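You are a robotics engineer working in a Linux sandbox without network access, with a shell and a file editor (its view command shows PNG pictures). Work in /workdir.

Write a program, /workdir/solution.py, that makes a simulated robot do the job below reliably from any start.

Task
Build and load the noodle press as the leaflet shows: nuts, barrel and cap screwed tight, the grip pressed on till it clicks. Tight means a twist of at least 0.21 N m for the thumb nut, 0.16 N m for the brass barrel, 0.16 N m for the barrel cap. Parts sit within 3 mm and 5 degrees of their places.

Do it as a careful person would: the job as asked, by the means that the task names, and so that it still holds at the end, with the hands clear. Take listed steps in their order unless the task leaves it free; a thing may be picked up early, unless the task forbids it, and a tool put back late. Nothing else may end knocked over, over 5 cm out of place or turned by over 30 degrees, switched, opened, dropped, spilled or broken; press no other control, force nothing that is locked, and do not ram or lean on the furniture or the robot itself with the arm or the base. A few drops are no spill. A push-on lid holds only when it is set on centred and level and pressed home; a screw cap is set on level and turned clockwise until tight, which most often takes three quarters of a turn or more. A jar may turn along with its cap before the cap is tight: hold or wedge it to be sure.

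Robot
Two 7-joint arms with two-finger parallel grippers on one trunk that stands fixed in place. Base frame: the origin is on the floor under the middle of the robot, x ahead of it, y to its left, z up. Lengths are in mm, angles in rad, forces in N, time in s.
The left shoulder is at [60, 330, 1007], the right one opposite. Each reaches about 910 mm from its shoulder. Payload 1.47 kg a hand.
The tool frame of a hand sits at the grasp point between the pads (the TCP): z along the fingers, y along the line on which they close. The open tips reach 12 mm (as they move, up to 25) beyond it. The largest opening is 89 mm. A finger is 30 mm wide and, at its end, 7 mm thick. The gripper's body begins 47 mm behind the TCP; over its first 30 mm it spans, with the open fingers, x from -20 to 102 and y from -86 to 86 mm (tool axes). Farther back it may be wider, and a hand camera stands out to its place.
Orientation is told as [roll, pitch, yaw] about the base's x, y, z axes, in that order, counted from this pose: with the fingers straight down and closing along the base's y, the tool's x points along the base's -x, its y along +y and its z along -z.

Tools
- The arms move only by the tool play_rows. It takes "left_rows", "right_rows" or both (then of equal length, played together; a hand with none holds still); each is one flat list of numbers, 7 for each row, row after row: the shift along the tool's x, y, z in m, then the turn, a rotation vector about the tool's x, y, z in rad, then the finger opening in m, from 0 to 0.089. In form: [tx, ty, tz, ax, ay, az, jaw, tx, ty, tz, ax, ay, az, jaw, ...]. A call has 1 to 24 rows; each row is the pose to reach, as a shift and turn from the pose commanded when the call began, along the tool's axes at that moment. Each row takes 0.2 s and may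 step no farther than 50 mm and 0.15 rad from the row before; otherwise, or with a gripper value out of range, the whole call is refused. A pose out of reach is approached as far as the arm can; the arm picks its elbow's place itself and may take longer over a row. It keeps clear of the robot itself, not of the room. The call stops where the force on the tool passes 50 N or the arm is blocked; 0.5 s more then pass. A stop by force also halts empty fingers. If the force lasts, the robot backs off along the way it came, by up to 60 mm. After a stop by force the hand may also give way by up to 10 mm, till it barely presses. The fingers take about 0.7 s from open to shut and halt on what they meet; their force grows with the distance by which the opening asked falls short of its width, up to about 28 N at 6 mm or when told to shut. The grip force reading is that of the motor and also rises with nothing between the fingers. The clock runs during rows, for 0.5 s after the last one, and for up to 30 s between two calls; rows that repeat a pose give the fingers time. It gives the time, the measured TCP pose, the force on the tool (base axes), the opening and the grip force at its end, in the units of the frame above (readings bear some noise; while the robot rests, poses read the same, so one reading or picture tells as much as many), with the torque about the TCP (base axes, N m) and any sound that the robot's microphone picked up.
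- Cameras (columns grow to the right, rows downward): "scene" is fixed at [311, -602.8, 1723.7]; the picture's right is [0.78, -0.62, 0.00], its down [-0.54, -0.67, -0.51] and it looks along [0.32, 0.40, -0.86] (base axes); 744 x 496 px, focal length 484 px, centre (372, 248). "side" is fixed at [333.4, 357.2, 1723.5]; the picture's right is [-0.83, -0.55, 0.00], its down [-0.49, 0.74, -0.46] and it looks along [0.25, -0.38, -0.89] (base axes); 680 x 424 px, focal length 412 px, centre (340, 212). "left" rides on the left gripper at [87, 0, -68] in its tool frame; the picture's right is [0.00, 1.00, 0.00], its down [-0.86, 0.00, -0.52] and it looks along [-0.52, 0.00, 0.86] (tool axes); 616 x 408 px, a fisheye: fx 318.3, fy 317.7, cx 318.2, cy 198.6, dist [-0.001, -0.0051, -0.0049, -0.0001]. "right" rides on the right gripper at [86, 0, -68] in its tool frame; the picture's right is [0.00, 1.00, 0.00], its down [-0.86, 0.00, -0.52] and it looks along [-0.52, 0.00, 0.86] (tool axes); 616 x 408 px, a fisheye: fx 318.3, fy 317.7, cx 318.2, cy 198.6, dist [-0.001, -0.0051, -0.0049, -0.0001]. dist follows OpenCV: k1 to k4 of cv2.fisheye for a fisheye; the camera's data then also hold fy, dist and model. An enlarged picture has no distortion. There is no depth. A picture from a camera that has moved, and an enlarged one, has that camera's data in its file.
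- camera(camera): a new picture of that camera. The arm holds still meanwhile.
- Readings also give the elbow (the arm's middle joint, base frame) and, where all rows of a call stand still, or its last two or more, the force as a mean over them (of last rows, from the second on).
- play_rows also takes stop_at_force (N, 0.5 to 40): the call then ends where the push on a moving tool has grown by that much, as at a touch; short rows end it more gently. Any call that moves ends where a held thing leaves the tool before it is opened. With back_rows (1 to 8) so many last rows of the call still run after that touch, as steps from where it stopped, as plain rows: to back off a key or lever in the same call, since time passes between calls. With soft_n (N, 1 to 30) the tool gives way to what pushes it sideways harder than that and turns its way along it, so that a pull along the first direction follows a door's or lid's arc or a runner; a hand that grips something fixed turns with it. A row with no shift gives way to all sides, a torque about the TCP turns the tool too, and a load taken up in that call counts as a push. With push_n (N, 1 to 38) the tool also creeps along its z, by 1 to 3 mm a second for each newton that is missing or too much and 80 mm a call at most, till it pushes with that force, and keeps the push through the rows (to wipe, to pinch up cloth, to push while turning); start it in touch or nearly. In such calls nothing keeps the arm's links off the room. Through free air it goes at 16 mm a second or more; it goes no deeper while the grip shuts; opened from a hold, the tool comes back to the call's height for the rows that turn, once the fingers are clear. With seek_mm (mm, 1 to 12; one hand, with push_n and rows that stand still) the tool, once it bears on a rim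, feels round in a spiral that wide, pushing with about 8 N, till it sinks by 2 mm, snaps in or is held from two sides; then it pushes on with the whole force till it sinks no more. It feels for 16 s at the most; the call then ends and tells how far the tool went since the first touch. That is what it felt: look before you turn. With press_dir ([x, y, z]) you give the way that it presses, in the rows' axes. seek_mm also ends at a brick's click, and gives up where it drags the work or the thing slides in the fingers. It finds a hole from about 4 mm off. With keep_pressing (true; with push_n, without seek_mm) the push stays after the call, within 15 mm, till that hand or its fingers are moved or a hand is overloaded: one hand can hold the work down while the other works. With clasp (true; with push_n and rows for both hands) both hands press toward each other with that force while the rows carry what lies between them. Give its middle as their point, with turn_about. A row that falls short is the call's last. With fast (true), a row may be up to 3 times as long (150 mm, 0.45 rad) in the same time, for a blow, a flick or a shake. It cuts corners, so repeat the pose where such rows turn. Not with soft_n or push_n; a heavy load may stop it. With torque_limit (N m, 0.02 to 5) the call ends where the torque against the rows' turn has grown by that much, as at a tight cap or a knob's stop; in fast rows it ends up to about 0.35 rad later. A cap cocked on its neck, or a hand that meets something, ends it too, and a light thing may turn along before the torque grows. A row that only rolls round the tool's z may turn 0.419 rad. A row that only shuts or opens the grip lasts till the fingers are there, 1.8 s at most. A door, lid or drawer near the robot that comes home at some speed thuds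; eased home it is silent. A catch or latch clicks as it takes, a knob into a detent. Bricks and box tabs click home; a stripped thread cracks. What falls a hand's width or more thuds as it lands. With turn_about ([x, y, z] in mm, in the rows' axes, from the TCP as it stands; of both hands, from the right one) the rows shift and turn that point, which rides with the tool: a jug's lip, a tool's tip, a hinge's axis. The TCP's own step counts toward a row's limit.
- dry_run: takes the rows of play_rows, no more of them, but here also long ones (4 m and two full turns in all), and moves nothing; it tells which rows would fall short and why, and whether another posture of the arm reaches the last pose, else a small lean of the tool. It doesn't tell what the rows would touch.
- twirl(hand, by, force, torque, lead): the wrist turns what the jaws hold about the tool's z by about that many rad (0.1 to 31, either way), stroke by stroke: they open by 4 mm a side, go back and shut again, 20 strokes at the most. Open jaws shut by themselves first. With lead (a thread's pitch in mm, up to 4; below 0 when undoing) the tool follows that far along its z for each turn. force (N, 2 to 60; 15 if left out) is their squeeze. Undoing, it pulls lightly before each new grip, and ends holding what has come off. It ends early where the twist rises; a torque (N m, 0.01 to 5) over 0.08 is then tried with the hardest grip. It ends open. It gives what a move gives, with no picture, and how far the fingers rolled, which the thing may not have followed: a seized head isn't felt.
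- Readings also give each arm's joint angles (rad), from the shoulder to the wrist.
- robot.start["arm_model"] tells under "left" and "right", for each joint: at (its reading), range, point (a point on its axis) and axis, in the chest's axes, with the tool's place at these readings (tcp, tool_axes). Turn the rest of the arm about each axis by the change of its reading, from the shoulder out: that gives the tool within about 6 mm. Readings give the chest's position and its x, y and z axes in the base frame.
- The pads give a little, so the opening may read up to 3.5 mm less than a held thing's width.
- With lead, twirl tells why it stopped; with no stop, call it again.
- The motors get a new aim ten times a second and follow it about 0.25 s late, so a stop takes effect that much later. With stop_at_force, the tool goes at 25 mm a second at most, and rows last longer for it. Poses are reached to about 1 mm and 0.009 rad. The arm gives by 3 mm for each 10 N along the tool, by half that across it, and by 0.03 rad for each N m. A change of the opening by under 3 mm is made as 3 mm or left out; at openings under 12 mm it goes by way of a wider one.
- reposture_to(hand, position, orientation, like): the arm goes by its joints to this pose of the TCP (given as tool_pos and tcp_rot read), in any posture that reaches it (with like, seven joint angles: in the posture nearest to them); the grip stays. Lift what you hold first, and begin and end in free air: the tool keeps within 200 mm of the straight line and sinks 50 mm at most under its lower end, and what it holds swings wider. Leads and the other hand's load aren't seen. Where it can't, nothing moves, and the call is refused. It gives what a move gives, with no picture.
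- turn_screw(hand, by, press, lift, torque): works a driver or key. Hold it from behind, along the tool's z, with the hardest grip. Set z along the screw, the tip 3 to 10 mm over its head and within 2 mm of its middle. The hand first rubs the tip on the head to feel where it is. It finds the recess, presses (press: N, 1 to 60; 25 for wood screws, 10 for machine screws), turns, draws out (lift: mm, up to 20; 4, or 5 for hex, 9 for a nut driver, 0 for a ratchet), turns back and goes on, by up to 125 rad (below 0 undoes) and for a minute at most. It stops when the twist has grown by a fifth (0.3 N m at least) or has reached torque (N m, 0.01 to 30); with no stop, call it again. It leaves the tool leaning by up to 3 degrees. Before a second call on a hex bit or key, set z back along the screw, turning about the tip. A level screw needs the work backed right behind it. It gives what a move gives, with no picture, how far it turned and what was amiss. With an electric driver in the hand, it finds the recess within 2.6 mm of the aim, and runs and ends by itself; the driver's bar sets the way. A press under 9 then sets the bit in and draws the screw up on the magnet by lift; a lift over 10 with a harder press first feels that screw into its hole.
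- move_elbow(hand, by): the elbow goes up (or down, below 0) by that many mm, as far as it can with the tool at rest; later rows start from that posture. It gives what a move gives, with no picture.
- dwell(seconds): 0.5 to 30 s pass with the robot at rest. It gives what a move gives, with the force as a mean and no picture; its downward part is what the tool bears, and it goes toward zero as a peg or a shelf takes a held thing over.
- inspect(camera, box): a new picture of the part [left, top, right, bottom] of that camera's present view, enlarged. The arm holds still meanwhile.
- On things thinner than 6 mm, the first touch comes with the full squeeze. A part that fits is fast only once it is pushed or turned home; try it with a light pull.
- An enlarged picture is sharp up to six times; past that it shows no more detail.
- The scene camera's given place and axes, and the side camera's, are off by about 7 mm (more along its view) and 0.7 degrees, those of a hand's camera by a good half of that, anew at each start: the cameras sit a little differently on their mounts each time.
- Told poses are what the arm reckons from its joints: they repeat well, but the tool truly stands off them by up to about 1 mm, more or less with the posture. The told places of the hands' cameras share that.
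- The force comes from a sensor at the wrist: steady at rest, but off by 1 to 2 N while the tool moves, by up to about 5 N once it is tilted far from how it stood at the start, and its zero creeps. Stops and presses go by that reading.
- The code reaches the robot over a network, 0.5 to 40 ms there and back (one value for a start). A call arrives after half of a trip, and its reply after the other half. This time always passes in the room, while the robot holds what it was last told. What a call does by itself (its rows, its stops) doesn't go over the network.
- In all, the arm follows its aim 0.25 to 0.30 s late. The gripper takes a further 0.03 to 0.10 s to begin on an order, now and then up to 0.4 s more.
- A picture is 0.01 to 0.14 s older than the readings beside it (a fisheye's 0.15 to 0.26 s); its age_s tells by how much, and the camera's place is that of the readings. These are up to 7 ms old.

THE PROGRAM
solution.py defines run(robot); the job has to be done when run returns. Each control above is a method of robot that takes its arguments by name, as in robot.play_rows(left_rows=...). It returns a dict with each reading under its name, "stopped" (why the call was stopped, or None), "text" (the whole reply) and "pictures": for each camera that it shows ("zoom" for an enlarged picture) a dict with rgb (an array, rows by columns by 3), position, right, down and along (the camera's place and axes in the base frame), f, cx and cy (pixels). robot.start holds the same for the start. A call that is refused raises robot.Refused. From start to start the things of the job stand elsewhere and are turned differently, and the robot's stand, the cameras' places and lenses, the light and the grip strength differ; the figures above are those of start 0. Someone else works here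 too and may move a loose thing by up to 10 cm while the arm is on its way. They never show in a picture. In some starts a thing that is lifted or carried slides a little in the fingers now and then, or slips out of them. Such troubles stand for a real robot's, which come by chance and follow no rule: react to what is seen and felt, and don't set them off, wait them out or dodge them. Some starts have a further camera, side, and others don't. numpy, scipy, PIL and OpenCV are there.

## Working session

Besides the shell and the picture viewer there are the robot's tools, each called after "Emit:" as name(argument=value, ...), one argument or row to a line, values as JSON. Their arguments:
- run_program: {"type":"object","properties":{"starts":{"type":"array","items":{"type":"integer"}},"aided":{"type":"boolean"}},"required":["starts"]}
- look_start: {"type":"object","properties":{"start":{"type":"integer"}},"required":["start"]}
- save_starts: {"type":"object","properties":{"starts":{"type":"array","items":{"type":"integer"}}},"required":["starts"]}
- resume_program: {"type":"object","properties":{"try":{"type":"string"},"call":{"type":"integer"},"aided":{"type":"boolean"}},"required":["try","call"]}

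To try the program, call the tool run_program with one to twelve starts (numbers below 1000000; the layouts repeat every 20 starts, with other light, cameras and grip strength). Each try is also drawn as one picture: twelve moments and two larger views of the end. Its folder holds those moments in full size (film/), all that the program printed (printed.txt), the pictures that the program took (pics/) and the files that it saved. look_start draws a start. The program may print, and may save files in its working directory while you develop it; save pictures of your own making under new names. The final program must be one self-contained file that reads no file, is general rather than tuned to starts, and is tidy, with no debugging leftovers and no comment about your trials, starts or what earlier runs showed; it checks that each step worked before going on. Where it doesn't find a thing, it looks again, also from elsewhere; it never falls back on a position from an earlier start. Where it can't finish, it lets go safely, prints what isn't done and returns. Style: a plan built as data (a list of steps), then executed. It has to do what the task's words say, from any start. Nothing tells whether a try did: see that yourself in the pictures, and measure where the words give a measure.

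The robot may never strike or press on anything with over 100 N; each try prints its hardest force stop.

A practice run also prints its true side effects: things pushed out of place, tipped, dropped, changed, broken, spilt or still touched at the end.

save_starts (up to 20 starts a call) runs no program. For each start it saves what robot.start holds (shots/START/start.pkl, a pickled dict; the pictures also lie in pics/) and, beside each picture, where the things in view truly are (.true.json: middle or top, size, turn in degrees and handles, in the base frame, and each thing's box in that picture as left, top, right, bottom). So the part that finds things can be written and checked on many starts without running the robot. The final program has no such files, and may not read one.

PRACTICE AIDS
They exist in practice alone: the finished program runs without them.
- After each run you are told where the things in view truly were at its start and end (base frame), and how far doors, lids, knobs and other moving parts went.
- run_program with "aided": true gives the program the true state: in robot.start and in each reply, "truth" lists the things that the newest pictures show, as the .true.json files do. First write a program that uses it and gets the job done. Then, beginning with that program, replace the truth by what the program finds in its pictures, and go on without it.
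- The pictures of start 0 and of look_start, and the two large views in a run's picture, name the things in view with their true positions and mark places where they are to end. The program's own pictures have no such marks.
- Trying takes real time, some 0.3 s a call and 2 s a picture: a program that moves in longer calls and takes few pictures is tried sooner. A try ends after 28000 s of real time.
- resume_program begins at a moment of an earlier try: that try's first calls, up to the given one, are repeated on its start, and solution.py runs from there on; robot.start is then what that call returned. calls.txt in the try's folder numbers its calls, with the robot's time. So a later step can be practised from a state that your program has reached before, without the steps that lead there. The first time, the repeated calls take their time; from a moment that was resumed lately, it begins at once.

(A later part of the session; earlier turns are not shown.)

```bash
cd /workdir; cat src/b_shapes.py src/e_fit.py
```

```text
# ---------------------------------------------------------------- shapes of the parts


class Turned:
    """A body of revolution about an upright axis.

    The profile runs anticlockwise through (radius, height); a third number weighs that corner's edge.
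    """

    def __init__(self, colour, profile, at=(0, 0, 0), weight=1.0):
        self.colour, self.at, self.weight = colour, np.array(at, float), weight
        self.corners = np.array([corner[:2] for corner in profile], float)
        self.marks = np.array([corner[2] if len(corner) > 2 else 0.4 for corner in profile])
        self.sides = np.roll(self.corners, -1, axis=0) - self.corners
        self.normals = unit(self.sides[:, ::-1] * (1, -1))

    @staticmethod
    def _spin(radial, angles):
        radial = np.broadcast_to(radial, (len(angles), 2))
        return np.c_[radial[:, 0] * np.cos(angles), radial[:, 0] * np.sin(angles), radial[:, 1]]

    def outline(self, eye, spacing):
        """Points on the edges that face the eye, with their tangents, outward normals and weights."""
        eye, found = eye - self.at, []
        for index, (corner, side, normal) in enumerate(zip(self.corners, self.sides, self.normals)):
            before = self.normals[index - 1]
            if corner[0] > 0:
                count = max(int(2 * np.pi * corner[0] / spacing), 10)
                angles = (np.arange(count) + 0.37 * index) * 2 * np.pi / count
                points = self._spin(corner, angles)
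                faces = [np.sum(self._spin(n, angles) * (eye - points), axis=1) > 0 for n in (before, normal)]
                weights = np.where(faces[0] & faces[1], self.marks[index], 1.0) * (faces[0] | faces[1])
                found.append(np.c_[points + self.at, self._spin((1, 0), angles + np.pi / 2),
                                   self._spin(unit(before + normal), angles),
                                   weights * 2 * np.pi * corner[0] / count])
            if normal[0] > 0.05:
                reach = (corner[0] - normal[1] * (eye[2] - corner[1]) / normal[0]) / (span(eye) + 1e-9)
                count = max(int(np.linalg.norm(side) / spacing), 1)
                shares = (np.arange(count)[:, None] + 0.5) / count
                for sign in (-1, 1) if abs(reach) < 1 else ():
                    angles = np.full(count, bearing(eye) + sign * np.arccos(reach))
                    found.append(np.c_[self._spin(corner + shares * side, angles) + self.at,
                                       self._spin(unit(side), angles), self._spin(normal, angles),
                                       np.full(count, np.linalg.norm(side) / count)])
        return np.vstack(found) * ([1] * 9 + [self.weight])

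    def surface(self, spacing):
        """Points spread evenly over the surface, with their normals."""
        areas = np.linalg.norm(self.sides, axis=1) * 2 * np.pi * (self.corners[:, 0] + self.sides[:, 0] / 2)
        steps = np.arange(0.5, areas.sum() / spacing ** 2)
        places = np.interp(steps * spacing ** 2, np.r_[0, np.cumsum(areas)], np.arange(len(areas) + 1))
        index = np.minimum(places.astype(int), len(areas) - 1)
        profile = self.corners[index] + (places - index)[:, None] * self.sides[index]
        return np.c_[self._spin(profile, steps * 2.4) + self.at, self._spin(self.normals[index], steps * 2.4)]

    def hides(self, points, eye):
        """Which points this body hides from the eye."""
        start, ray = (points - self.at)[:, None], (eye - points)[:, None]
        rise = np.where(abs(self.sides[:, 1]) < 0.01, 0.01, self.sides[:, 1])
        share0, share1 = (start[..., 2] - self.corners[:, 1]) / rise, ray[..., 2] / rise
        radius0, radius1 = self.corners[:, 0] + share0 * self.sides[:, 0], share1 * self.sides[:, 0]
        a = span(ray) ** 2 - radius1 ** 2 + 1e-9
        b = np.sum(start[..., :2] * ray[..., :2], axis=-1) - radius0 * radius1
        root = b * b - a * (span(start) ** 2 - radius0 ** 2)
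        hidden = np.zeros(len(points), bool)
        for sign in (-1, 1):
            way = (-b + sign * np.sqrt(abs(root))) / a
            share = share0 + way * share1
            hidden |= np.any((root > 0) & (way > 0) & (way < 1) & (share >= 0) & (share <= 1), axis=1)
        return hidden


class Block:
    """A box between two corners, turned about the upright."""

    def __init__(self, colour, low, high, yaw=0.0, weight=1.0):
        self.colour, self.weight, self.axes = colour, weight, turn(UP * yaw)
        self.middle, self.half = np.add(low, high) / 2, np.subtract(high, low) / 2

    def outline(self, eye, spacing):
        eye, found = eye @ self.axes - self.middle, []
        for (along, one, two), a, b in itertools.product(((0, 1, 2), (1, 2, 0), (2, 0, 1)), (-1, 1), (-1, 1)):
            faces = int(a * eye[one] > self.half[one]) + int(b * eye[two] > self.half[two])
            count = max(int(2 * self.half[along] / spacing), 1)
            tangent, corner = np.eye(3)[along], a * np.eye(3)[one] + b * np.eye(3)[two]
            points = self.middle + self.half * (corner + np.outer((2 * np.arange(count) + 1) / count - 1, tangent))
            weight = (0.0, 1.0, 0.3)[faces] * self.weight * 2 * self.half[along] / count
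            found.append(np.c_[points @ self.axes.T,
                               np.tile([*self.axes @ tangent, *self.axes @ unit(corner), weight], (count, 1))])
        return np.vstack(found)

    def surface(self, spacing):
        grid = [np.linspace(-1, 1, int(np.ceil(2 * half / spacing)) + 1) for half in self.half]
        grid = np.stack(np.meshgrid(*grid), axis=-1).reshape(-1, 3)
        grid = grid[abs(grid).max(1) == 1]
        return np.c_[(self.middle + grid * self.half) @ self.axes.T, unit(np.trunc(grid)) @ self.axes.T]

    def hides(self, points, eye):
        start, ray = points @ self.axes - self.middle, (eye - points) @ self.axes + 1e-9
        near, far = np.sort([(-self.half - start) / ray, (self.half - start) / ray], axis=0)
        return np.maximum(near.max(1), 0) < np.minimum(far.min(1), 1)


STUD_CIRCLE, STUD_HEIGHT = 72.0, 118.0
STUDS = np.array([STUD_CIRCLE * level(k * THIRD) for k in range(3)])
STUD_TIP = [(0, 104), (4, 104, 0.1), (4, 116.3), (2.8, 118), (0, 118)]
PEG_PITCH, RACK_TOP = 50.0, 10.0

SHAPES = {
    "base": [Turned("red", [(0, 0), (90, 0), (92, 2), (92, 12.5), (89.2, 16), (38.9, 16), (38.9, 18), (35.8, 18),
                            (34.8, 16), (0, 16)], weight=0.6)]
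    + [Turned("mirror", [(0, 16), (4, 16, 0), (4, 104, 0), (0, 104)], at, 0.5) for at in STUDS]
    + [Turned("steel", STUD_TIP, at, 3) for at in STUDS],
    "tip": [Turned("steel", STUD_TIP)],
    "cup": [Turned("white", [(0, 0), (31, 0), (40.6, 31), (38.9, 31.2), (29.3, 3, 0.2), (0, 3)])],
    "leg": [Turned("mirror", [(4.5, 0, 0), (9, 0, 0), (9, 74.2, 0), (4.5, 73.5, 0)], weight=0.3),
            Turned("steel", [(4.5, 73.5, 1), (9, 74.2, 1), (8.5, 75), (5.8, 75)])],
    "rack": [Block("wood", (-75, -25, 0), (75, 25, RACK_TOP))],
    "yoke": [Turned("red", [(16.2, 0), (31.8, 0), (32.8, 1), (32.8, 13), (20.5, 13, 0), (20.5, 12.8, 0.2), (16.2, 12.8)]),
             Turned("brass", [(20.5, 13), (23.9, 13, 1), (23.9, 19.3), (23.2, 20), (21.5, 20), (20.5, 19)])]
    + [Turned("red", [(4.6, 0), (12.4, 0), (12.4, 13), (6.3, 13), (4.6, 11.3, 1)], at) for at in STUDS]
    + [Block("red", (30, -8.1, 2.3), (64, 8.1, 11), k * THIRD) for k in range(3)],
    "nut": [Turned("black", [(4.3, 0), (9, 0), (9, 5), (14.9, 5), (14.9, 15), (13.9, 16), (4.3, 16, 1)])],
    "die": [Turned("mirror", [(0, 0), (18.7, 0), (19.9, 1.2), (19.9, 14.9, 0), (0, 14.9)], weight=0.5),
            Turned("steel", [(0, 14.9), (19.9, 14.9, 1), (18.7, 16, 0.6), (0, 16)])],
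    "barrel": [Turned("brass", [(24.3, 0, 0.7), (27.3, 0), (27.8, 0.6), (27.8, 8.1), (28.4, 8.8, 0.1), (28.4, 19.2),
                                (24.3, 20.4), (24.3, 66.9), (23.2, 67.1, 0.1), (23.2, 74.3), (22.5, 75, 0.7),
                                (21.3, 75), (20.3, 74, 0.7), (20.3, 8), (24.3, 7, 0.2)])],
    "dough": [Turned("dough", [(0, 0), (15, 0), (18.5, 4), (18.5, 30.7, 0.2), (14.9, 34.7), (0, 34.7)])],
    "plunger": [Turned("white", [(0, 0), (18, 0), (19.9, 2), (19.9, 15.3, 0.2), (18.9, 16, 0.2), (0, 16)]),
                Turned("mirror", [(0, 16), (5.5, 16, 1), (5.5, 74.7), (4, 75, 0.2), (4, 85.5), (2.9, 87), (0, 87)],
                       weight=2)],
    "cap": [Turned("brass", [(24.5, 0), (28, 0), (28, 10), (28, 14.7), (26.9, 16), (7.7, 16), (6.1, 14.5, 1),
                             (6.1, 10), (24.5, 10)])],
    "grip": [Turned("brown", [(0, 0), (14, 0), (14, 13), (22, 15), (22, 25, 0.1), (14, 31, 0), (0, 31)])],
}


@dataclass(eq=False)
class Thing:
    """A part, and where it is believed to be. Its pose has its origin in the middle of its underside."""
    kind: str
    pose: Pose
    score: float = 0.0

    @property
    def solids(self):
        return SHAPES[self.kind]

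    @property
    def points(self):
        return self.pose.outer(SKINS[self.kind])

    @property
    def middle(self):
        return self.pose.outer(UP * HEIGHT[self.kind] / 2)

    @property
    def axis(self):
        return self.pose.R[:, 2]

    def at(self, pose):
        return replace(self, pose=pose)

    def hides(self, points, eye):
        return np.any([solid.hides(self.pose.inner(points), self.pose.inner(eye)) for solid in self.solids], axis=0)


SKINS = {kind: np.vstack([solid.surface(13 if kind == "base" else 7)[:, :3] for solid in solids])
         for kind, solids in SHAPES.items()}
HEIGHT = {kind: max(solid.surface(1.5)[:, 2].max() for solid in solids) for kind, solids in SHAPES.items()}
RADIUS = {kind: span(skin).max() for kind, skin in SKINS.items()}


# ---------------------------------------------------------------- fitting shapes to pictures

SLIDE_X, SLIDE_Y, SLIDE_Z, TURN_X, TURN_Y, TURN_Z = np.eye(6)


def in_sight(picture, points, things):
    """Which points the picture shows, unhidden by the things or by the hand that took it."""
    eye = picture.pose.p
    seen = picture.shows(picture.project(points))
    for thing in things:
        seen[seen] &= ~thing.hides(points[seen], eye)
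    if picture.tool is not None:
        for low, high in hand_boxes(picture.gap)[[0, 1, 2, 5, 6, 7, 10]]:
            seen[seen] &= ~Block("", low - 1, high + 1).hides(picture.tool.inner(points[seen]), picture.tool.inner(eye))
    return seen


class Outline:
    """The edges that some things should show in a picture."""

    def __init__(self, picture, things, others=(), count=400):
        def trace(spacing):
            rows = []
            for thing in things:
                part = np.vstack([solid.outline(thing.pose.inner(picture.pose.p), spacing) for solid in thing.solids])
                rows.append(np.c_[thing.pose.outer(part[:, :3]), part[:, 3:6] @ thing.pose.R.T,
                                  part[:, 6:9] @ thing.pose.R.T, part[:, 9]])
            rows = np.vstack(rows)
            return rows[rows[:, 9] > 0]

        def shown(rows):
            return in_sight(picture, rows[:, :3] + 0.3 * rows[:, 6:9], [*things, *others])

        self.picture = picture
        rows = trace(max(6.0 * shown(trace(6.0)).sum() / count, 0.5))
        rows = rows[shown(rows)]
        self.points, self.tangents, self.weights = rows[:, :3], rows[:, 3:6], rows[:, 9]
        self.length = self.weights.sum()
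        self.weights = self.weights / max(self.length, 1e-9)
        self.pixels = picture.project(self.points)
        self.along = unit(picture.project(self.points + 0.1 * self.tangents) - self.pixels)
        self.across = self.along[:, ::-1] * (1, -1)

    def flow(self, motions, pivot):
        """How far each pixel moves for one unit of each motion (a shift and a turn about the pivot)."""
        moves = [motion[:3] + np.cross(motion[3:], self.points - pivot) for motion in motions]
        return np.array([self.picture.project(self.points + 1e-3 * move) - self.pixels for move in moves]) * 1e3

    def agreement(self, pixels, blur):
        """How well the picture's edges run along the outline laid at these pixels, from about 0 to 1."""
        nx, ny = self.across.T
        return np.einsum("...nk,nk->...", self.picture.filtered(edges, blur, pixels),
                         np.c_[nx * nx - ny * ny, 2 * nx * ny] * self.weights[:, None])

    def nearest_edges(self, within):
        """For each point, how many pixels across the outline the likeliest edge lies, and how clear it is."""
        offsets = np.arange(-2.5 * within - 1, 2.5 * within + 1.01, 0.5)
        line = self.pixels[:, None] + offsets[:, None] * self.across[:, None]
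        shades = sum(self.picture.filtered(tones, 0.9, line + k * self.along[:, None]) for k in (-2, 0, 2)) / 3
        steps = 3.0 * np.sqrt(np.mean((shades[:, 2:] - shades[:, :-2]) ** 2, axis=2))
        before, here, after, offsets = steps[:, :-2], steps[:, 1:-1], steps[:, 2:], offsets[2:-2]
        clear = here ** 2 / (here ** 2 + 10 ** 2) * ((here > before) & (here >= after))
        best = np.arange(len(here)), np.argmax(clear * np.sqrt(here) * np.exp(-0.5 * (offsets / within) ** 2), axis=1)
        fine = 0.25 * (after - before)[best] / np.maximum((2 * here - before - after)[best], 1e-6)
        return offsets[best[1]] + np.clip(fine, -0.25, 0.25), clear[best]


def moved(things, motion, pivot):
    return [thing.at(thing.pose.turned(motion[3:], pivot).shifted(motion[:3])) for thing in things]


def sweep(picture, things, motions, ranges, others=(), steps=12):
    """Moves the things together, within a range for each motion, to where their edges agree best."""
    pivot = things[0].middle
    for _ in range(4):
        outline = Outline(picture, things, others, 250)
        if len(outline.points) < 20:
            break
        flow = outline.flow(motions, pivot)
        speeds = np.sqrt(np.mean(np.sum(flow ** 2, axis=2), axis=1))
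        blur = float(np.clip(np.ceil(max(np.multiply(ranges, speeds)) / steps), 1, 12))
        axes = [np.linspace(-r, r, 2 * min(int(np.ceil(r * s / blur)), 2 * steps) + 1) for r, s in zip(ranges, speeds)]
        grid = np.stack(np.meshgrid(*axes), axis=-1).reshape(-1, len(motions))
        scores = np.concatenate([outline.agreement(outline.pixels + np.tensordot(part, flow, 1), blur)
                                 for part in np.array_split(grid, len(grid) // 1000 + 1)])
        motion = grid[np.argmax(scores)] @ np.array(motions)
        things, pivot, ranges = moved(things, motion, pivot), pivot + motion[:3], 3 * blur / speeds
        if blur < 2:
            break
    return things


def snap(picture, things, motions, others=(), doubts=None):
    """Draws the things onto the nearest edges; gives them and the share of their outline that was found.

    doubts tell how far each motion is expected to go; without them the motions are free.
    """
    pivot, gone = things[0].middle, np.zeros(len(motions))
    stiffness = np.diag(1e-3 / np.square(doubts if doubts is not None else np.full(len(motions), 30.0)))
    found = 0.0
    for within in (3.0, 2.0, 1.5, 1.0):
        outline = Outline(picture, things, others, 500)
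        if len(outline.points) < 20:
            return things, 0.0
        offsets, clear = outline.nearest_edges(within)
        slopes = np.einsum("mnk,nk->nm", outline.flow(motions, pivot), outline.across)
        step = np.zeros(len(motions))
        for _ in range(6):
            weights = outline.weights * clear / (1 + ((offsets - slopes @ step) / (0.6 * within)) ** 2) ** 2
            step = np.linalg.solve(slopes.T * weights @ slopes + stiffness, slopes.T @ (weights * offsets) - stiffness @ gone)
        found = outline.weights @ (clear * (abs(offsets - slopes @ step) < max(1.2, 0.3 * picture.scale(pivot))))
        motion = step @ np.array(motions)
        things, pivot, gone = moved(things, motion, pivot), pivot + motion[:3], gone + step
    return things, found


def mount_error(pictures, sightings):
    """How a hand camera sits off its told place, from pictures of one thing and its fitted pose in each.

    Gives that error in tool axes, the thing where it truly is, and the mean miss that is left, in mm.
    """
    marks = []
    for picture, thing in zip(pictures, sightings):
        outline = Outline(picture, [thing], count=300)
        offsets, clear = outline.nearest_edges(1.0)
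        weights = np.sqrt(outline.weights * clear * (abs(offsets) < 1.5)) / picture.scale(thing.middle)
        marks.append((thing.pose.inner(outline.points), outline.pixels + offsets[:, None] * outline.across,
                      outline.across * weights[:, None]))

    def unpack(x):
        return Pose(x[:3], turn(x[3:6] / 100)), sightings[0].pose.turned(UP * x[9] / 100).shifted(x[6:9])

    def misses(x):
        error, pose = unpack(x)
        rows = [np.sum((picture.project((picture.tool @ error.inverse() @ picture.tool.inverse() @ pose).outer(points))
                        - pixels) * across, axis=1) for picture, (points, pixels, across) in zip(pictures, marks)]
        return np.concatenate([*rows, x[:3] / 15, x[3:6] / 3.5, [(pose.p[2] - TABLE_HEIGHT) / 4, x[9] / 100]])

    fit = least_squares(misses, np.zeros(10))
    error, pose = unpack(fit.x)
    return error, sightings[0].at(pose), np.sqrt(2 * fit.cost / len(pictures))
```

```bash
cd /workdir; cat src/f_find.py src/g_scene.py; sed -n 1,205p src/a_geometry.py
```

```text
# ---------------------------------------------------------------- finding things

MAIN_COLOUR = {"base": "red", "yoke": "red", "rack": "wood", "cup": "white", "barrel": "brass", "cap": "brass",
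               "dough": "dough", "plunger": "white", "die": "steel", "grip": "brown", "nut": "black", "leg": "steel"}
SYMMETRY = {"base": THIRD, "yoke": THIRD, "rack": np.pi}
# How things rest on their side: the tilt of their axis and the height of their middle.
ON_SIDE = {"barrel": (rad(94), 26.5)}
SURE = {kind: 0.33 if kind in ("base", "rack") else 0.45 for kind in MAIN_COLOUR}
PEGS = [Pose(np.array([k * PEG_PITCH, 0, RACK_TOP])) for k in (-1, 0, 1)]


def upright(thing):
    return thing.axis[2] > 0.9


def turnable(thing):
    """Whether a turn about the vertical changes the thing's look."""
    return thing.kind in SYMMETRY or abs(thing.axis[2]) < 0.9


def resting(kind, place, yaw=0.0, on_side=False):
    """A thing at rest with its middle over a place."""
    tilt, height = ON_SIDE[kind] if on_side else (0.0, HEIGHT[kind] / 2)
    R = turn(UP * yaw) @ turn([0, tilt, 0])
    return Thing(kind, Pose(place + UP * height - R[:, 2] * HEIGHT[kind] / 2, R))


def colour_share(picture, thing, others=()):
    """How much of a thing's surface shows in the right colour, and how much of it is in sight at all."""
    right, facing = [], 0
    for solid in thing.solids:
        if solid.colour in COLOURS:
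            skin = solid.surface(2.5 if thing.kind == "leg" else RADIUS[thing.kind] / 8 + 1)
            points, normals = thing.pose.outer(skin[:, :3] + 0.3 * skin[:, 3:]), skin[:, 3:] @ thing.pose.R.T
            points = points[np.sum(normals * unit(picture.pose.p - points), axis=1) > 0.3]
            points = points[~thing.hides(points, picture.pose.p)]
            facing += len(points)
            pixels = picture.project(points[in_sight(picture, points, others)])
            right.extend(picture.coloured(solid.colour, pixels))
    return (np.mean(right) if right else 0.0), len(right) / max(facing, 1)


def match(picture, things, reach, swing=0.2, others=()):
    """Fits resting things near where they are believed to be; the first one's score tells how well."""
    motions = [SLIDE_X, SLIDE_Y, TURN_Z] if turnable(things[0]) else [SLIDE_X, SLIDE_Y]
    swept = sweep(picture, things, motions, [reach, reach, swing][:len(motions)], others, 20 - 5 * len(motions))
    if things[0].kind == "base":
        swept = sweep(picture, snap(picture, swept, motions[:2], others)[0], [TURN_Z], [2 * swing], others, 60)
    things, found = max((snap(picture, start, motions, others) for start in (things, swept)), key=lambda fit: fit[1])
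    colour, seen = colour_share(picture, things[0], [*things[1:], *others])
    return [replace(things[0], score=found * min(colour / 0.7, 1.0) * min(seen / 0.3, 1.0)), *things[1:]]


def likely_places(picture, kind, places, others):
    """Where on a grid of places there are patches of a kind's colour and size, the likeliest first."""
    cell = span(places[0, 1] - places[0, 0])
    middles = places + UP * min(HEIGHT[kind] * 0.7, 25 if kind in ("cup", "barrel", "dough", "grip") else 11)
    cover = picture.coloured(MAIN_COLOUR[kind], picture.project(middles)).astype(np.float32)
    cover[cover > 0] *= in_sight(picture, middles[cover > 0], others)
    size = min(RADIUS[kind] * 0.5, 25 if kind == "rack" else 45) / cell
    patch = cv2.GaussianBlur(cover, (0, 0), size) - 0.8 * cv2.GaussianBlur(cover, (0, 0), 2 * size)
    peaks = (patch > 0.04) & (patch == ndimage.maximum_filter(patch, int(2 * size) + 3))
    return places[peaks][np.argsort(-patch[peaks])]


def spot(picture, kind, places, allowed, others, tries):
    """Things of a kind that a picture may show, the best fit first."""
    found = []
    for place in [place for place in likely_places(picture, kind, places, others) if allowed(place)][:tries]:
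        guesses = [resting(kind, place, yaw) for yaw in np.arange(0, SYMMETRY.get(kind, 0.1), rad(30))]
        guesses += [resting(kind, place, yaw, True) for yaw in np.arange(0, 2 * np.pi, rad(30)) if kind in ON_SIDE]
        best = max((match(picture, [guess], 8 + RADIUS[kind] / 4, rad(17), others)[0] for guess in guesses),
                   key=lambda thing: thing.score)
        found.append(match(picture, [best], 5, 0.1, others)[0])
    return sorted(found, key=lambda thing: -thing.score)


def overlaps(thing, other):
    """Whether two things would stand in each other."""
    nearest = span(np.vstack([other.points, other.middle]) - thing.middle).min()
    return nearest < 0.7 * min(RADIUS[thing.kind], 28) and {thing.kind, other.kind} != {"leg", "rack"}


# ---------------------------------------------------------------- what is known of the scene

PARTS = {"base": 1, "yoke": 1, "rack": 1, "leg": 3, "cup": 1, "barrel": 1, "cap": 1, "dough": 1, "plunger": 1,
         "die": 1, "grip": 1, "nut": 3}


def segment_distance(points, a, b):
    share = np.clip((points - a) @ (b - a) / ((b - a) @ (b - a)), 0, 1)
    return np.linalg.norm(points - a - share[:, None] * (b - a), axis=1)


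class Lost(Trouble):
    """A thing is not where it was believed to be."""

    def __init__(self, thing):
        super().__init__(f"the {thing.kind} is not where it was")
        self.thing = thing


class Scene:
    """The table, the loose things on it, and the press as far as it is built."""

    def __init__(self, table):
        self.table = table
        self.loose = []
        self.press = []

    @property
    def things(self):
        return self.press + self.loose

    @property
    def base(self):
        return self.press[0]

    def without(self, *things):
        return [thing for thing in self.things if thing not in things]

    def near(self, thing):
        return [other for other in self.without(thing) if span(other.middle - thing.middle) < 130 + RADIUS[other.kind]]

    def missing(self, kind):
        return PARTS[kind] - sum(thing.kind == kind for thing in self.things)

    def group(self, thing):
        """A thing and all that moves along with it."""
        if thing in self.press:
            return self.press
        legs = [leg for leg in self.loose if leg.kind == "leg" and self.on_rack(leg)]
        return [thing, *legs] if thing.kind == "rack" else [thing]

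    def on_rack(self, leg):
        return upright(leg) and leg.pose.p[2] > self.table.z + RACK_TOP / 2

    def forget(self, thing):
        self.loose = [other for other in self.loose if other not in self.group(thing)]

    def move(self, thing, pose):
        pivot, vector = thing.pose.p, turn_vector(pose.R @ thing.pose.R.T)
        for member in self.group(thing):
            member.pose = member.pose.turned(vector, pivot).shifted(pose.p - pivot)

    def on_table(self, place):
        return self.table.margin(place) > -25 and self.table.leaflet_distance(place[None])[0] > -10

    def places(self, near=None, reach=150.0):
        """A grid of places over the whole top, or near a point."""
        table = self.table
        depths, asides = np.arange(-60, 560, 4.0), np.arange(table.ends[0] - 60, table.ends[1] + 60, 4.0)
        if near is not None:
            steps = np.arange(-reach, reach, 3.0)
            depths, asides = near @ table.inward - table.front + steps, near @ table.along + steps
        return table.place(*np.meshgrid(depths, asides))

    def sightings(self, picture, kind, others, near=None):
        """Things of a kind that a picture surely shows besides the others, the best fit first."""
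        guesses = spot(picture, kind, self.places(near, 150 + RADIUS[kind]), self.on_table, others, 1 + 2 * PARTS[kind])
        for rack in [thing for thing in others if thing.kind == "rack" and kind == "leg"]:
            guesses = [match(picture, [Thing(kind, rack.pose @ peg)], 12, others=others)[0] for peg in PEGS] + guesses
        found = []
        for guess in guesses:
            if guess.score > SURE[kind] and not any(overlaps(guess, other) for other in [*others, *found]):
                found.append(guess)
        return found

    def add_missing(self, picture):
        for kind in PARTS:
            if self.missing(kind):
                found = self.sightings(picture, kind, self.things)[:self.missing(kind)]
                (self.press if kind == "base" else self.loose).extend(found)
                note("found", kind, *[f"{f.middle.round()} {f.score:.2f}" for f in found])  # DEBUG

    def update(self, picture, near, carried=()):
        """Brings the things round a place up to date from a hand camera's picture; gives those that are gone."""
        gone = []
        for thing in [self.base, *self.loose]:
            group = self.group(thing)
            others = [other for other in self.near(thing) if other not in group] + [*carried]
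            if span(thing.middle - near) < 190 + RADIUS[thing.kind] and colour_share(picture, thing, others)[1] > 0.6:
                seen = match(picture, group, 16 if thing.kind == "leg" else 22, others=others)[0]
                note("  update", thing.kind, (seen.middle - thing.middle)[:2].round(1), round(seen.score, 2))  # DEBUG
                if seen.score > 0.85 * SURE[thing.kind]:
                    self.move(thing, seen.pose)
                else:
                    gone.append(thing)
        for thing in list(gone):
            found = self.sightings(picture, thing.kind, [*self.without(*gone, *self.group(thing)), *carried], thing.middle)
            note("  gone", thing.kind, *[f"{f.middle.round()} {f.score:.2f}" for f in found])  # DEBUG
            if found:
                self.move(thing, min(found, key=lambda other: np.linalg.norm(other.middle - thing.middle)).pose)
                gone.remove(thing)
        return gone

    def clearance(self, arm, pose, gap, points):
        """How far the hand and the forearm stay off the points, the table and the leaflet."""
        boxes, corners = hand_boxes(gap), hand_corners(pose, gap)
        joints = np.array([*pose.outer([[0, 0, -150], [0, 0, -WRIST_BACK - 25]]), *arm.posture(pose)[:2]])
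        spaces = [corners[[2, 3, 4, 7, 8, 9, 10, 11, 12, 13, 14], :, 2].min() - self.table.z,
                  joints[:, 2].min() - 55 - self.table.z,
                  self.table.leaflet_distance(corners.reshape(-1, 3)).min() - 8,
                  self.table.leaflet_distance(joints).min() - 60]
        spaces += [segment_distance(points, a, b).min(initial=np.inf) - 55 for a, b in zip(joints, joints[1:])]
        local = pose.inner(points)
        local = local[np.all((local > (-90, -120, -180)) & (local < (140, 120, 55)), axis=1)][:, None]
        beyond = np.maximum(boxes[:, 0] - local, local - boxes[:, 1])
        return (np.linalg.norm(np.maximum(beyond, 0), axis=2) + np.minimum(beyond.max(2), 0)).min(initial=min(30, *spaces))


def cloud(things):
    return np.vstack([np.zeros((0, 3)), *(thing.points for thing in things)])


"""Builds and loads the noodle press in the order of its leaflet.

Lengths are in mm, angles in rad, forces in N and twists in N m; places are in the base frame.
"""
import itertools
from collections import namedtuple
from dataclasses import dataclass, field, replace
from functools import cached_property, lru_cache, partial

import cv2
import numpy as np
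from scipy import ndimage
from scipy.optimize import least_squares
from scipy.spatial import cKDTree
from scipy.spatial.transform import Rotation

# ---------------------------------------------------------------- geometry

UP = np.array([0.0, 0.0, 1.0])
THIRD = 2 * np.pi / 3
rad = np.radians


class Trouble(Exception):
    """Something did not work out; the step may be tried again."""


def unit(v):
    return v / (np.linalg.norm(v, axis=-1, keepdims=True) + 1e-12)


def wrap(angle, period=2 * np.pi):
    return (angle + period / 2) % period - period / 2


def turn(vector):
    return Rotation.from_rotvec(vector).as_matrix()


def turn_vector(matrix):
    return Rotation.from_matrix(matrix).as_rotvec()


def level(angle):
    """The horizontal unit vector with this bearing."""
    return np.array([np.cos(angle), np.sin(angle), 0.0])


def bearing(v):
    return np.arctan2(v[1], v[0])


def flat(v):
    return v * (1.0, 1.0, 0.0)


def span(v):
    """The horizontal length of a vector."""
    return np.hypot(v[..., 0], v[..., 1])


@dataclass(frozen=True, eq=False)
class Pose:
    """A place and a set of axes (the columns of R)."""
    p: np.ndarray
    R: np.ndarray = field(default_factory=lambda: np.eye(3))

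    def __matmul__(self, other):
        return Pose(self.p + self.R @ other.p, self.R @ other.R)

    def inverse(self):
        return Pose(-self.R.T @ self.p, self.R.T)

    def outer(self, points):
        return np.asarray(points, float) @ self.R.T + self.p

    def inner(self, points):
        return (points - self.p) @ self.R

    def shifted(self, shift):
        return Pose(self.p + shift, self.R)

    def raised(self, height):
        return self.shifted(UP * height)

    def turned(self, vector, pivot=None):
        pivot = self.p if pivot is None else pivot
        matrix = turn(vector)
        return Pose(pivot + matrix @ (self.p - pivot), matrix @ self.R)


# The ranges of log(red / green), log(green / blue) and log(green / the table's green).
COLOURS = {
    "table": ((-9, -0.2), (-0.4, 0.2), (-1.4, 9)),
    "red": ((0.55, 9), (-0.25, 0.25), (-9, 9)),
    "brown": ((0.1, 0.62), (-0.08, 0.46), (-9, 0.15)),
    "brass": ((-0.5, 0.7), (0.27, 9), (-9, 9)),
    "dough": ((0.0, 0.45), (0.3, 9), (-0.6, 9)),
    "wood": ((0.0, 0.36), (0.1, 0.5), (-0.55, 9)),
    "white": ((-0.22, 0.15), (-0.15, 0.15), (-0.45, 9)),
    "steel": ((-0.24, 0.2), (-0.2, 0.12), (-0.65, 9)),
    "black": ((-0.33, 0.12), (-0.28, 0.1), (-9, -0.35)),
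}


class Picture:
    """A camera picture with its projection."""

    def __init__(self, data):
        self.data = data
        self.rgb = data["rgb"]
        self.size = np.array(self.rgb.shape[1::-1])
        axes = np.column_stack([data["right"], data["down"], data["along"]])
        self.pose = Pose(np.array(data["position"], float), Rotation.from_matrix(axes).as_matrix())
        self.focal = np.array([data["f"], data.get("fy", data["f"])])
        self.centre = np.array([data["cx"], data["cy"]]) - 0.5
        self.tool = None
        self.gap = None
        self.close_up = False
        self._windows = {}

    def remount(self, error):
        """Corrects a hand camera's place by an error given in tool axes."""
        self.pose = self.tool @ error @ self.tool.inverse() @ self.pose

    def project(self, points):
        local = self.pose.inner(points)
        if self.data.get("model") == "fisheye":
            radius = span(local) + 1e-9
            angle = np.arctan2(radius, local[..., 2])
            scale = angle * np.polyval([*self.data["dist"][::-1], 1], np.minimum(angle, 1.4) ** 2) / radius
        else:
            scale = 1 / np.maximum(local[..., 2], 1e-3)
        return self.centre + self.focal * local[..., :2] * scale[..., None]

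    def shows(self, pixels, margin=3):
        return np.all((pixels >= margin) & (pixels <= self.size - 1 - margin), axis=-1)

    def scale(self, point):
        """Pixels to the mm at that point."""
        return self.focal[0] / np.linalg.norm(point - self.pose.p)

    def filtered(self, method, blur, pixels):
        """The values at some pixels of what a method makes of the picture; only the part needed is worked out."""
        ends = [(pixels[..., k].min(initial=9999), pixels[..., k].max(initial=0)) for k in (0, 1)]
        low, high = np.clip(np.transpose(ends), 0, self.size - 1)
        known = self._windows.get((method, blur))
        if not (known and np.all(known[0] <= low) and np.all(high <= known[1])):
            low, high = np.minimum(low, high) - 30, high + 30
            corner, end = np.maximum(low - 4 * blur, 0).astype(int), (high + 4 * blur).astype(int)
            window = method(self.rgb[corner[1]:end[1], corner[0]:end[0]], blur)
            known = self._windows[method, blur] = low, high, corner, window
        return sample(known[3], pixels - known[2])

    @cached_property
    def smooth(self):
        return cv2.GaussianBlur(self.rgb, (0, 0), 1.0)

    @cached_property
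    def table_green(self):
        r, g, _ = np.log(self.smooth[::4, ::4].reshape(-1, 3).T + 8.0)
        table = (r - g < -0.25) & (g > 3.8)
        return np.median(g[table] if table.mean() > 0.03 else g)

    def coloured(self, colour, pixels):
        """Which of the pixels have this colour; a close-up has no measure for brightness."""
        rgb = sample(self.smooth, pixels)
        r, g, b = np.moveaxis(np.log(rgb + 8.0), -1, 0)
        hues = [r - g, g - b] if self.close_up else [r - g, g - b, g - self.table_green]
        glare = (rgb[..., 0] > 235) & (rgb[..., 1] > 235) & (colour in ("brass", "steel", "white"))
        fits = np.all([(low <= hue) & (hue <= high) for hue, (low, high) in zip(hues, COLOURS[colour])], axis=0)
        return (fits | glare) & self.shows(pixels, 0)


def tones(rgb, blur):
    """A picture on a scale on which equal contrasts give equal steps."""
    return cv2.GaussianBlur(100 * np.log(rgb.astype(np.float32) + 40), (0, 0), blur)


def edges(rgb, blur):
    """For each pixel, its edge strength (0 to 1) times the cosine and sine of twice the edge's angle."""
    shades, gain = tones(rgb, blur), 2.5 * np.hypot(blur, 1.0) / 8
    gx, gy = cv2.Sobel(shades, -1, 1, 0, scale=gain), cv2.Sobel(shades, -1, 0, 1, scale=gain)
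    cosine, sine = (cv2.transform(image, np.full((1, 3), 1 / 3)) for image in (gx * gx - gy * gy, 2 * gx * gy))
    step = np.sqrt(cv2.magnitude(cosine, sine)) + 1e-6
    return cv2.merge([cosine, sine]) / (step * (step + 14))[..., None]


def sample(image, pixels):
    """The image's values at pixel places of any shape (..., 2); zero outside it."""
    places = np.clip(pixels.reshape(-1, 2), -9, 30000).astype(np.float32)
    count = len(places)
    places = np.pad(places, ((0, -count % 256 or 256), (0, 0))).reshape(-1, 256, 2)
    values = cv2.remap(image, places, None, cv2.INTER_LINEAR)
    return values.reshape(-1, *image.shape[2:])[:count].reshape(pixels.shape[:-1] + image.shape[2:])


def exposed_like(sharp, coarse):
    """The sharp picture with the exposure of the coarse one, which also fills in where the sharp one is washed out."""
    sharp, coarse = sharp.astype(np.float32), coarse.astype(np.float32)
    usable = cv2.GaussianBlur((sharp.max(2) < 250).astype(np.float32), (0, 0), 2)[..., None]
    gain = (cv2.blur(coarse * usable, (91, 91)) + 1) / (cv2.blur(sharp * usable, (91, 91)) + 1)
    return np.clip(usable * sharp * gain + (1 - usable) * coarse, 0, 255)
```

```bash
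cd /workdir; sed -n '/==== step 13/,$p' runs/019_start84/log.txt | grep -v "update\|travel" | cut -c1-220; for s in 82 85 86 88 90 98 99; do echo $s; sed -n '/==== step 13/,$p' runs/019_start$s/log.txt | grep "  push\|rests"; done; grep "grasp dough" runs/019*/log.txt
```

```text
[753 1258s] ==== step 13
[753 1258s] pick grip right cost 10 swing, tilt [ 0. 10.]
[756 1264s]   measure grip [-0.3  0.1] 0.83 (belief-truth [-0.3  0.5  0.5] z[740.0, 771.0] yaw -24.0 tilt 0)
[758 1266s]   measure grip [-0.3 -0.1] 0.52 (belief-truth [-0.6  0.4  0.5] z[740.0, 771.0] yaw -24.0 tilt 0)
[760 1269s]   grasp grip gap 43.7 grip 27.7 force [ 0.6 -0.8 -0.4] off [ 0.19 -0.26 -0.23]
[763 1272s]   hold grip gap 43.7 [ 0.54 -0.36  0.93] -0.0 q 0.90 [ 0.54 -0.36  0.93] -0.0 q 0.90 col 0.88 (belief-truth [-0.9 -0.1 -0.7] z[800.0, 831.0] yaw -23.0 tilt 1)
[766 1277s]   press [-0.83 -0.29] 0.65 -2.6 (belief-truth [0.4 1.1 0. ] z[740.0, 858.0] yaw -3.0 tilt 0)
[767 1277s]   host tip [0.31 0.07] 0.68
[768 1277s]   hold grip gap 43.7 [ 0.76 -0.33  1.11] -0.0 q 0.89 [ 0.78 -0.33  1.13] -0.0 q 0.89 col 0.93 (belief-truth [-0.6  0.5  0.1] z[1005.0, 1037.0] yaw 4.0 tilt 1)
[772 1285s]   lower: above 3.8 aside [-0.13 -0.03] push [ 0.  -0.4  0.2] False
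[773 1287s]   lower: above -0.2 aside [0.17 0.07] push [-0.3 -0.2  0.6] True
[773 1287s]   rests at [  0.15  -0.37 230.8 ] short -0.2
[774 1288s]   push 14 None [ 0.3 -0.9 -0.6] 43.3
[775 1290s]   push 17 None [ 0.2 -0.9  0.6] 43.3
[776 1292s]   push 20 None [-0.2 -0.8 -0.3] 43.3
[777 1293s]   push 24 None [ 0.3 -0.9 -0.8] 43.3
[778 1295s]   push 28 None [ 0.2 -0.7 -0.6] 43.3
[778 1295s] TROUBLE the grip does not click
[783 1303s]   hold grip gap 43.3 [ 0.56 -0.35  1.03] 3.2 q 0.44 [-0.32 -0.84  1.68] -3.2 q 0.93 col 0.84 (belief-truth [ 0.1 -0.4 -1. ] z[769.0, 803.0] yaw -22.0 tilt 3)
[784 1305s]   lower: above 4.4 aside [0.78 0.4 ] push [ 0.4  0.2 -0.4] False
[785 1307s]   lower: above -0.2 aside [0.38 0.3 ] push [ 0.3 -0.3  0.7] True
[787 1310s] pick grip right cost 10 swing, tilt [ 0. 10.]
[790 1313s]   measure grip [-0.2  0.1] 0.84 (belief-truth [-0.   0.6  0.5] z[740.0, 771.0] yaw -22.0 tilt 0)
[792 1315s]   measure grip [-0.4 -0.3] 0.87 (belief-truth [-0.4  0.3  0.5] z[740.0, 771.0] yaw -22.0 tilt 0)
[794 1319s]   grasp grip gap 43.3 grip 27.7 force [ 0.7 -0.4 -0.7] off [ 0.55 -0.65  0.04]
[797 1322s]   hold grip gap 43.3 [ 0.19 -0.95  0.9 ] -0.1 q 0.91 [ 0.19 -0.95  0.91] -0.1 q 0.92 col 0.87 (belief-truth [-0.   0.3  0.3] z[800.0, 831.0] yaw -21.0 tilt 0)
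[800 1327s]   press [-0.45 -0.24] 0.64 -2.8 (belief-truth [0.3 1.2 0. ] z[740.0, 858.0] yaw -3.0 tilt 0)
[801 1327s]   host tip [0.13 0.05] 0.62
[802 1327s]   hold grip gap 43.3 [ 0.95 -0.41  0.76] -0.1 q 0.95 [ 0.96 -0.41  0.77] -0.1 q 0.95 col 0.89 (belief-truth [-0.4 -0.5 -0.1] z[1006.0, 1038.0] yaw 16.0 tilt 0)
[806 1335s]   lower: above 3.9 aside [-0.07 -0.1 ] push [ 0.3 -0.1  0. ] False
[807 1337s]   lower: above -2.9 aside [-0.27 -0.2 ] push [ 0.  -0.1  1. ] True
[807 1337s]   rests at [ -0.08   0.13 228.1 ] short -2.9
[808 1338s]   push 14 None [ 0.  -1.  -0.4] 43.3
[809 1340s]   push 17 None [ 0.7 -0.5  0.1] 43.3
[810 1341s]   push 20 None [ 0.5 -0.9  0. ] 43.3
[811 1343s]   push 24 None [ 0.3 -0.6 -0.4] 42.9
[812 1344s]   push 28 None [ 0.5 -0.6 -1.3] 42.9
[812 1344s] TROUBLE the grip does not click
[817 1353s]   hold grip gap 42.9 [-0.33 -0.74 -0.08] -1.3 q 0.60 [-0.01 -0.74  1.11] -3.0 q 0.93 col 0.86 (belief-truth [-0.   0.1 -0.5] z[769.0, 803.0] yaw -21.0 tilt 3)
[818 1355s]   lower: above 3.6 aside [ 0.36 -0.21] push [ 0.  -0.2  0.3] False
[819 1357s]   lower: above 0.1 aside [ 0.36 -0.01] push [-0.3 -0.4  0.4] True
[821 1360s] pick grip right cost 10 swing, tilt [ 0. 10.]
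[824 1363s]   measure grip [-0.4  0. ] 0.84 (belief-truth [0.4 1.3 0.5] z[740.0, 771.0] yaw -21.0 tilt 0)
[826 1365s]   measure grip [-0.1 -0. ] 0.6 (belief-truth [0.3 1.3 0.5] z[740.0, 771.0] yaw -21.0 tilt 0)
[828 1368s]   grasp grip gap 42.9 grip 27.8 force [ 0.1 -0.4 -0.5] off [ 0.31 -0.56  0.2 ]
[831 1372s]   hold grip gap 42.9 [ 0.31 -0.74  0.49] -0.1 q 0.96 [ 0.32 -0.74  0.5 ] -0.1 q 0.96 col 0.92 (belief-truth [ 0.2 -0.  -0.3] z[800.0, 831.0] yaw -21.0 tilt 0)
[834 1376s]   press [-0.92 -0.4 ] 0.64 -2.8 (belief-truth [0.5 1.1 0. ] z[740.0, 858.0] yaw -3.0 tilt 0)
[835 1376s]   host tip [1.03 0.43] 0.52
[836 1376s]   hold grip gap 42.9 [ 0.85 -0.29  0.87] -0.0 q 0.95 [ 0.86 -0.29  0.87] -0.0 q 0.95 col 0.89 (belief-truth [-0.2  0.2 -0.2] z[1007.0, 1038.0] yaw 17.0 tilt 0)
[841 1386s]   lower: above 5.7 aside [0.28 0.87] push [ 0.1 -0.6  1.2] True
[842 1387s]   lower: above 4.6 aside [0.28 0.17] push [0.2 0.  2.1] True
[843 1389s]   lower: above 3.4 aside [0.08 0.57] push [0.1 0.1 1.7] True
[844 1390s]   lower: above 3.0 aside [-0.02  0.77] push [ 0.1 -0.3  2. ] True
[845 1392s]   lower: above 2.7 aside [-0.12  0.97] push [ 0.  -0.2  2.3] True
[845 1392s]   rests at [  1.32  -0.91 233.7 ] short 2.7
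[846 1392s]   stuck (belief-truth [-0.5 -0.6  0.2] z[973.0, 1005.0] yaw 17.0 tilt 0)
[850 1395s]   press [-0.68 -0.59] 0.64 -2.7 (belief-truth [0.4 1.1 0. ] z[740.0, 858.0] yaw -3.0 tilt 0)
[851 1395s]   host tip [1.17 0.41] 0.52
[852 1395s]   hold grip gap 42.9 [ 0.85 -0.44  0.52] -0.2 q 0.96 [ 0.85 -0.44  0.52] -0.2 q 0.96 col 0.88 (belief-truth [-0.2 -0.2  0.1] z[1007.0, 1038.0] yaw 17.0 tilt 0)
[856 1403s]   lower: above 5.8 aside [0.04 0.16] push [0.1 0.1 1. ] True
[857 1405s]   lower: above 4.6 aside [0.14 0.26] push [-0.2 -0.2  0.9] True
[858 1406s]   lower: above 3.7 aside [0.04 0.56] push [ 0.3 -0.1  1.6] True
[859 1408s]   lower: above 3.2 aside [-0.06  0.66] push [ 0.3 -0.2  1.9] True
[860 1409s]   lower: above 2.8 aside [0.14 0.56] push [0.  0.1 2. ] True
[860 1409s]   rests at [  0.88  -1.27 233.8 ] short 2.8
[861 1416s]    > play_rows the right tool went since the first touch: [-2.6, -3.4, -11.5] | stopped in row 2 (right hand): it sank and bears again, or is held from two sides; the commanded pose is now the measured one
[861 1416s]   sought; rests at [ -2.13   1.22 221.51] short -9.5
[862 1418s]   push 14 None [ 0.7 -0.2  2.8] 42.9
[863 1419s]   push 17 None [ 0.7 -0.3  2. ] 42.9
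[864 1421s]   push 20 None [ 0.7 -0.3  1.2] 42.9
[865 1422s]   push 24 None [ 0.8 -0.6  0.3] 42.9
[866 1424s]    > play_rows heard: snap
[866 1424s]   push 28 snap [ 0.2 -0.7 -1.6] 42.9
[869 1427s]   confirm grip [-2.56 -1.33] 0.38 [0.83 1.  ] (belief-truth [1.6 1.5 9.5] z[961.0, 992.0] yaw 17.0 tilt 0)
[874 1438s]    > reposture_to 
82
[725 1226s]   rests at [  0.1   -0.29 231.2 ] short 0.2
[726 1227s]   push 14 snap [ 0.3 -0.3 -0.1] 43.7
85
[762 1342s]   rests at [ -0.27  -0.44 230.9 ] short -0.1
[763 1344s]   push 14 snap [ 0.3  0.1 -1.1] 43.7
86
[770 1344s]   rests at [  0.23   0.21 230.9 ] short -0.1
[771 1345s]   push 14 snap [ 0.6  0.3 -0.4] 43.7
88
[726 1257s]   rests at [ -0.79  -0.01 230.9 ] short -0.1
[727 1258s]   push 14 snap [ 0.1  1.1 -1.4] 43.2
90
[756 1302s]   rests at [ -0.73  -0.15 231.  ] short -0.0
[757 1303s]   push 14 None [-0.5 -0.2 -0.1] 43.8
[758 1305s]   push 17 None [-0.3  0.  -0.4] 43.8
[759 1306s]   push 20 snap [ 0.1  0.3 -1.1] 43.0
98
[734 1279s]   rests at [  0.05   0.   230.7 ] short -0.3
[735 1281s]   push 14 snap [ 0.  -1.1 -1.3] 43.3
99
[739 1248s]   rests at [ -0.44   0.46 230.3 ] short -0.7
[740 1250s]   push 14 snap [ 2.4 -1.  -0.9] 43.7
runs/019_start82/log.txt:[601 1045s]   grasp dough gap 34.4 grip 2.7 force [0.1 0.1 0.9] off [ 0.7   0.05 -0.82]
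runs/019_start84/log.txt:[641 1091s]   grasp dough gap 34.8 grip 1.5 force [ 0.5 -0.8 -0.7] off [ 0.97  0.59 -0.73]
runs/019_start85/log.txt:[614 1110s]   grasp dough gap 33.9 grip 1.7 force [ 0.1 -1.6 -0.4] off [-0.33  0.15 -0.42]
runs/019_start85/log.txt:[636 1155s]   grasp dough gap 36.7 grip 0.0 force [ 0.2 -0.5  0. ] off [0.33 0.11 0.26]
runs/019_start86/log.txt:[38 95s]   grasp dough gap 33.9 grip 2.8 force [-1.6  0.7  0.9] off [ 0.31 -0.08 -0.98]
runs/019_start86/log.txt:[650 1164s]   grasp dough gap 35.3 grip 0.7 force [0.4 0.3 0.1] off [-0.4   0.07  0.46]
runs/019_start88/log.txt:[610 1080s]   grasp dough gap 34.8 grip 1.2 force [-0.1 -0.3  0.1] off [ 0.29  0.82 -0.73]
runs/019_start90/log.txt:[616 1104s]   grasp dough gap 31.5 grip 18.3 force [-1.   0.   1.8] off [ 0.04  0.29 -0.44]
runs/019_start90/log.txt:[637 1123s]   grasp dough gap 33.6 grip 2.2 force [ 0.  -0.2  0.2] off [ 0.76 -0.07 -0.24]
runs/019_start92/log.txt:[33 84s]   grasp dough gap 34.4 grip 3.1 force [0.1 0.1 0.5] off [ 0.55  0.44 -0.26]
runs/019_start98/log.txt:[600 1075s]   grasp dough gap 34.0 grip 1.7 force [ 0.1 -0.7  1.1] off [-0.17 -0.86 -0.57]
runs/019_start99/log.txt:[33 77s]   grasp dough gap 34.1 grip 2.3 force [-1.4 -0.1  1.8] off [ 0.22 -0.25 -0.98]
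runs/019_start99/log.txt:[604 1045s]   grasp dough gap 34.1 grip 1.8 force [1.1 0.1 0.7] off [-0.28  0.08 -0.74]
```

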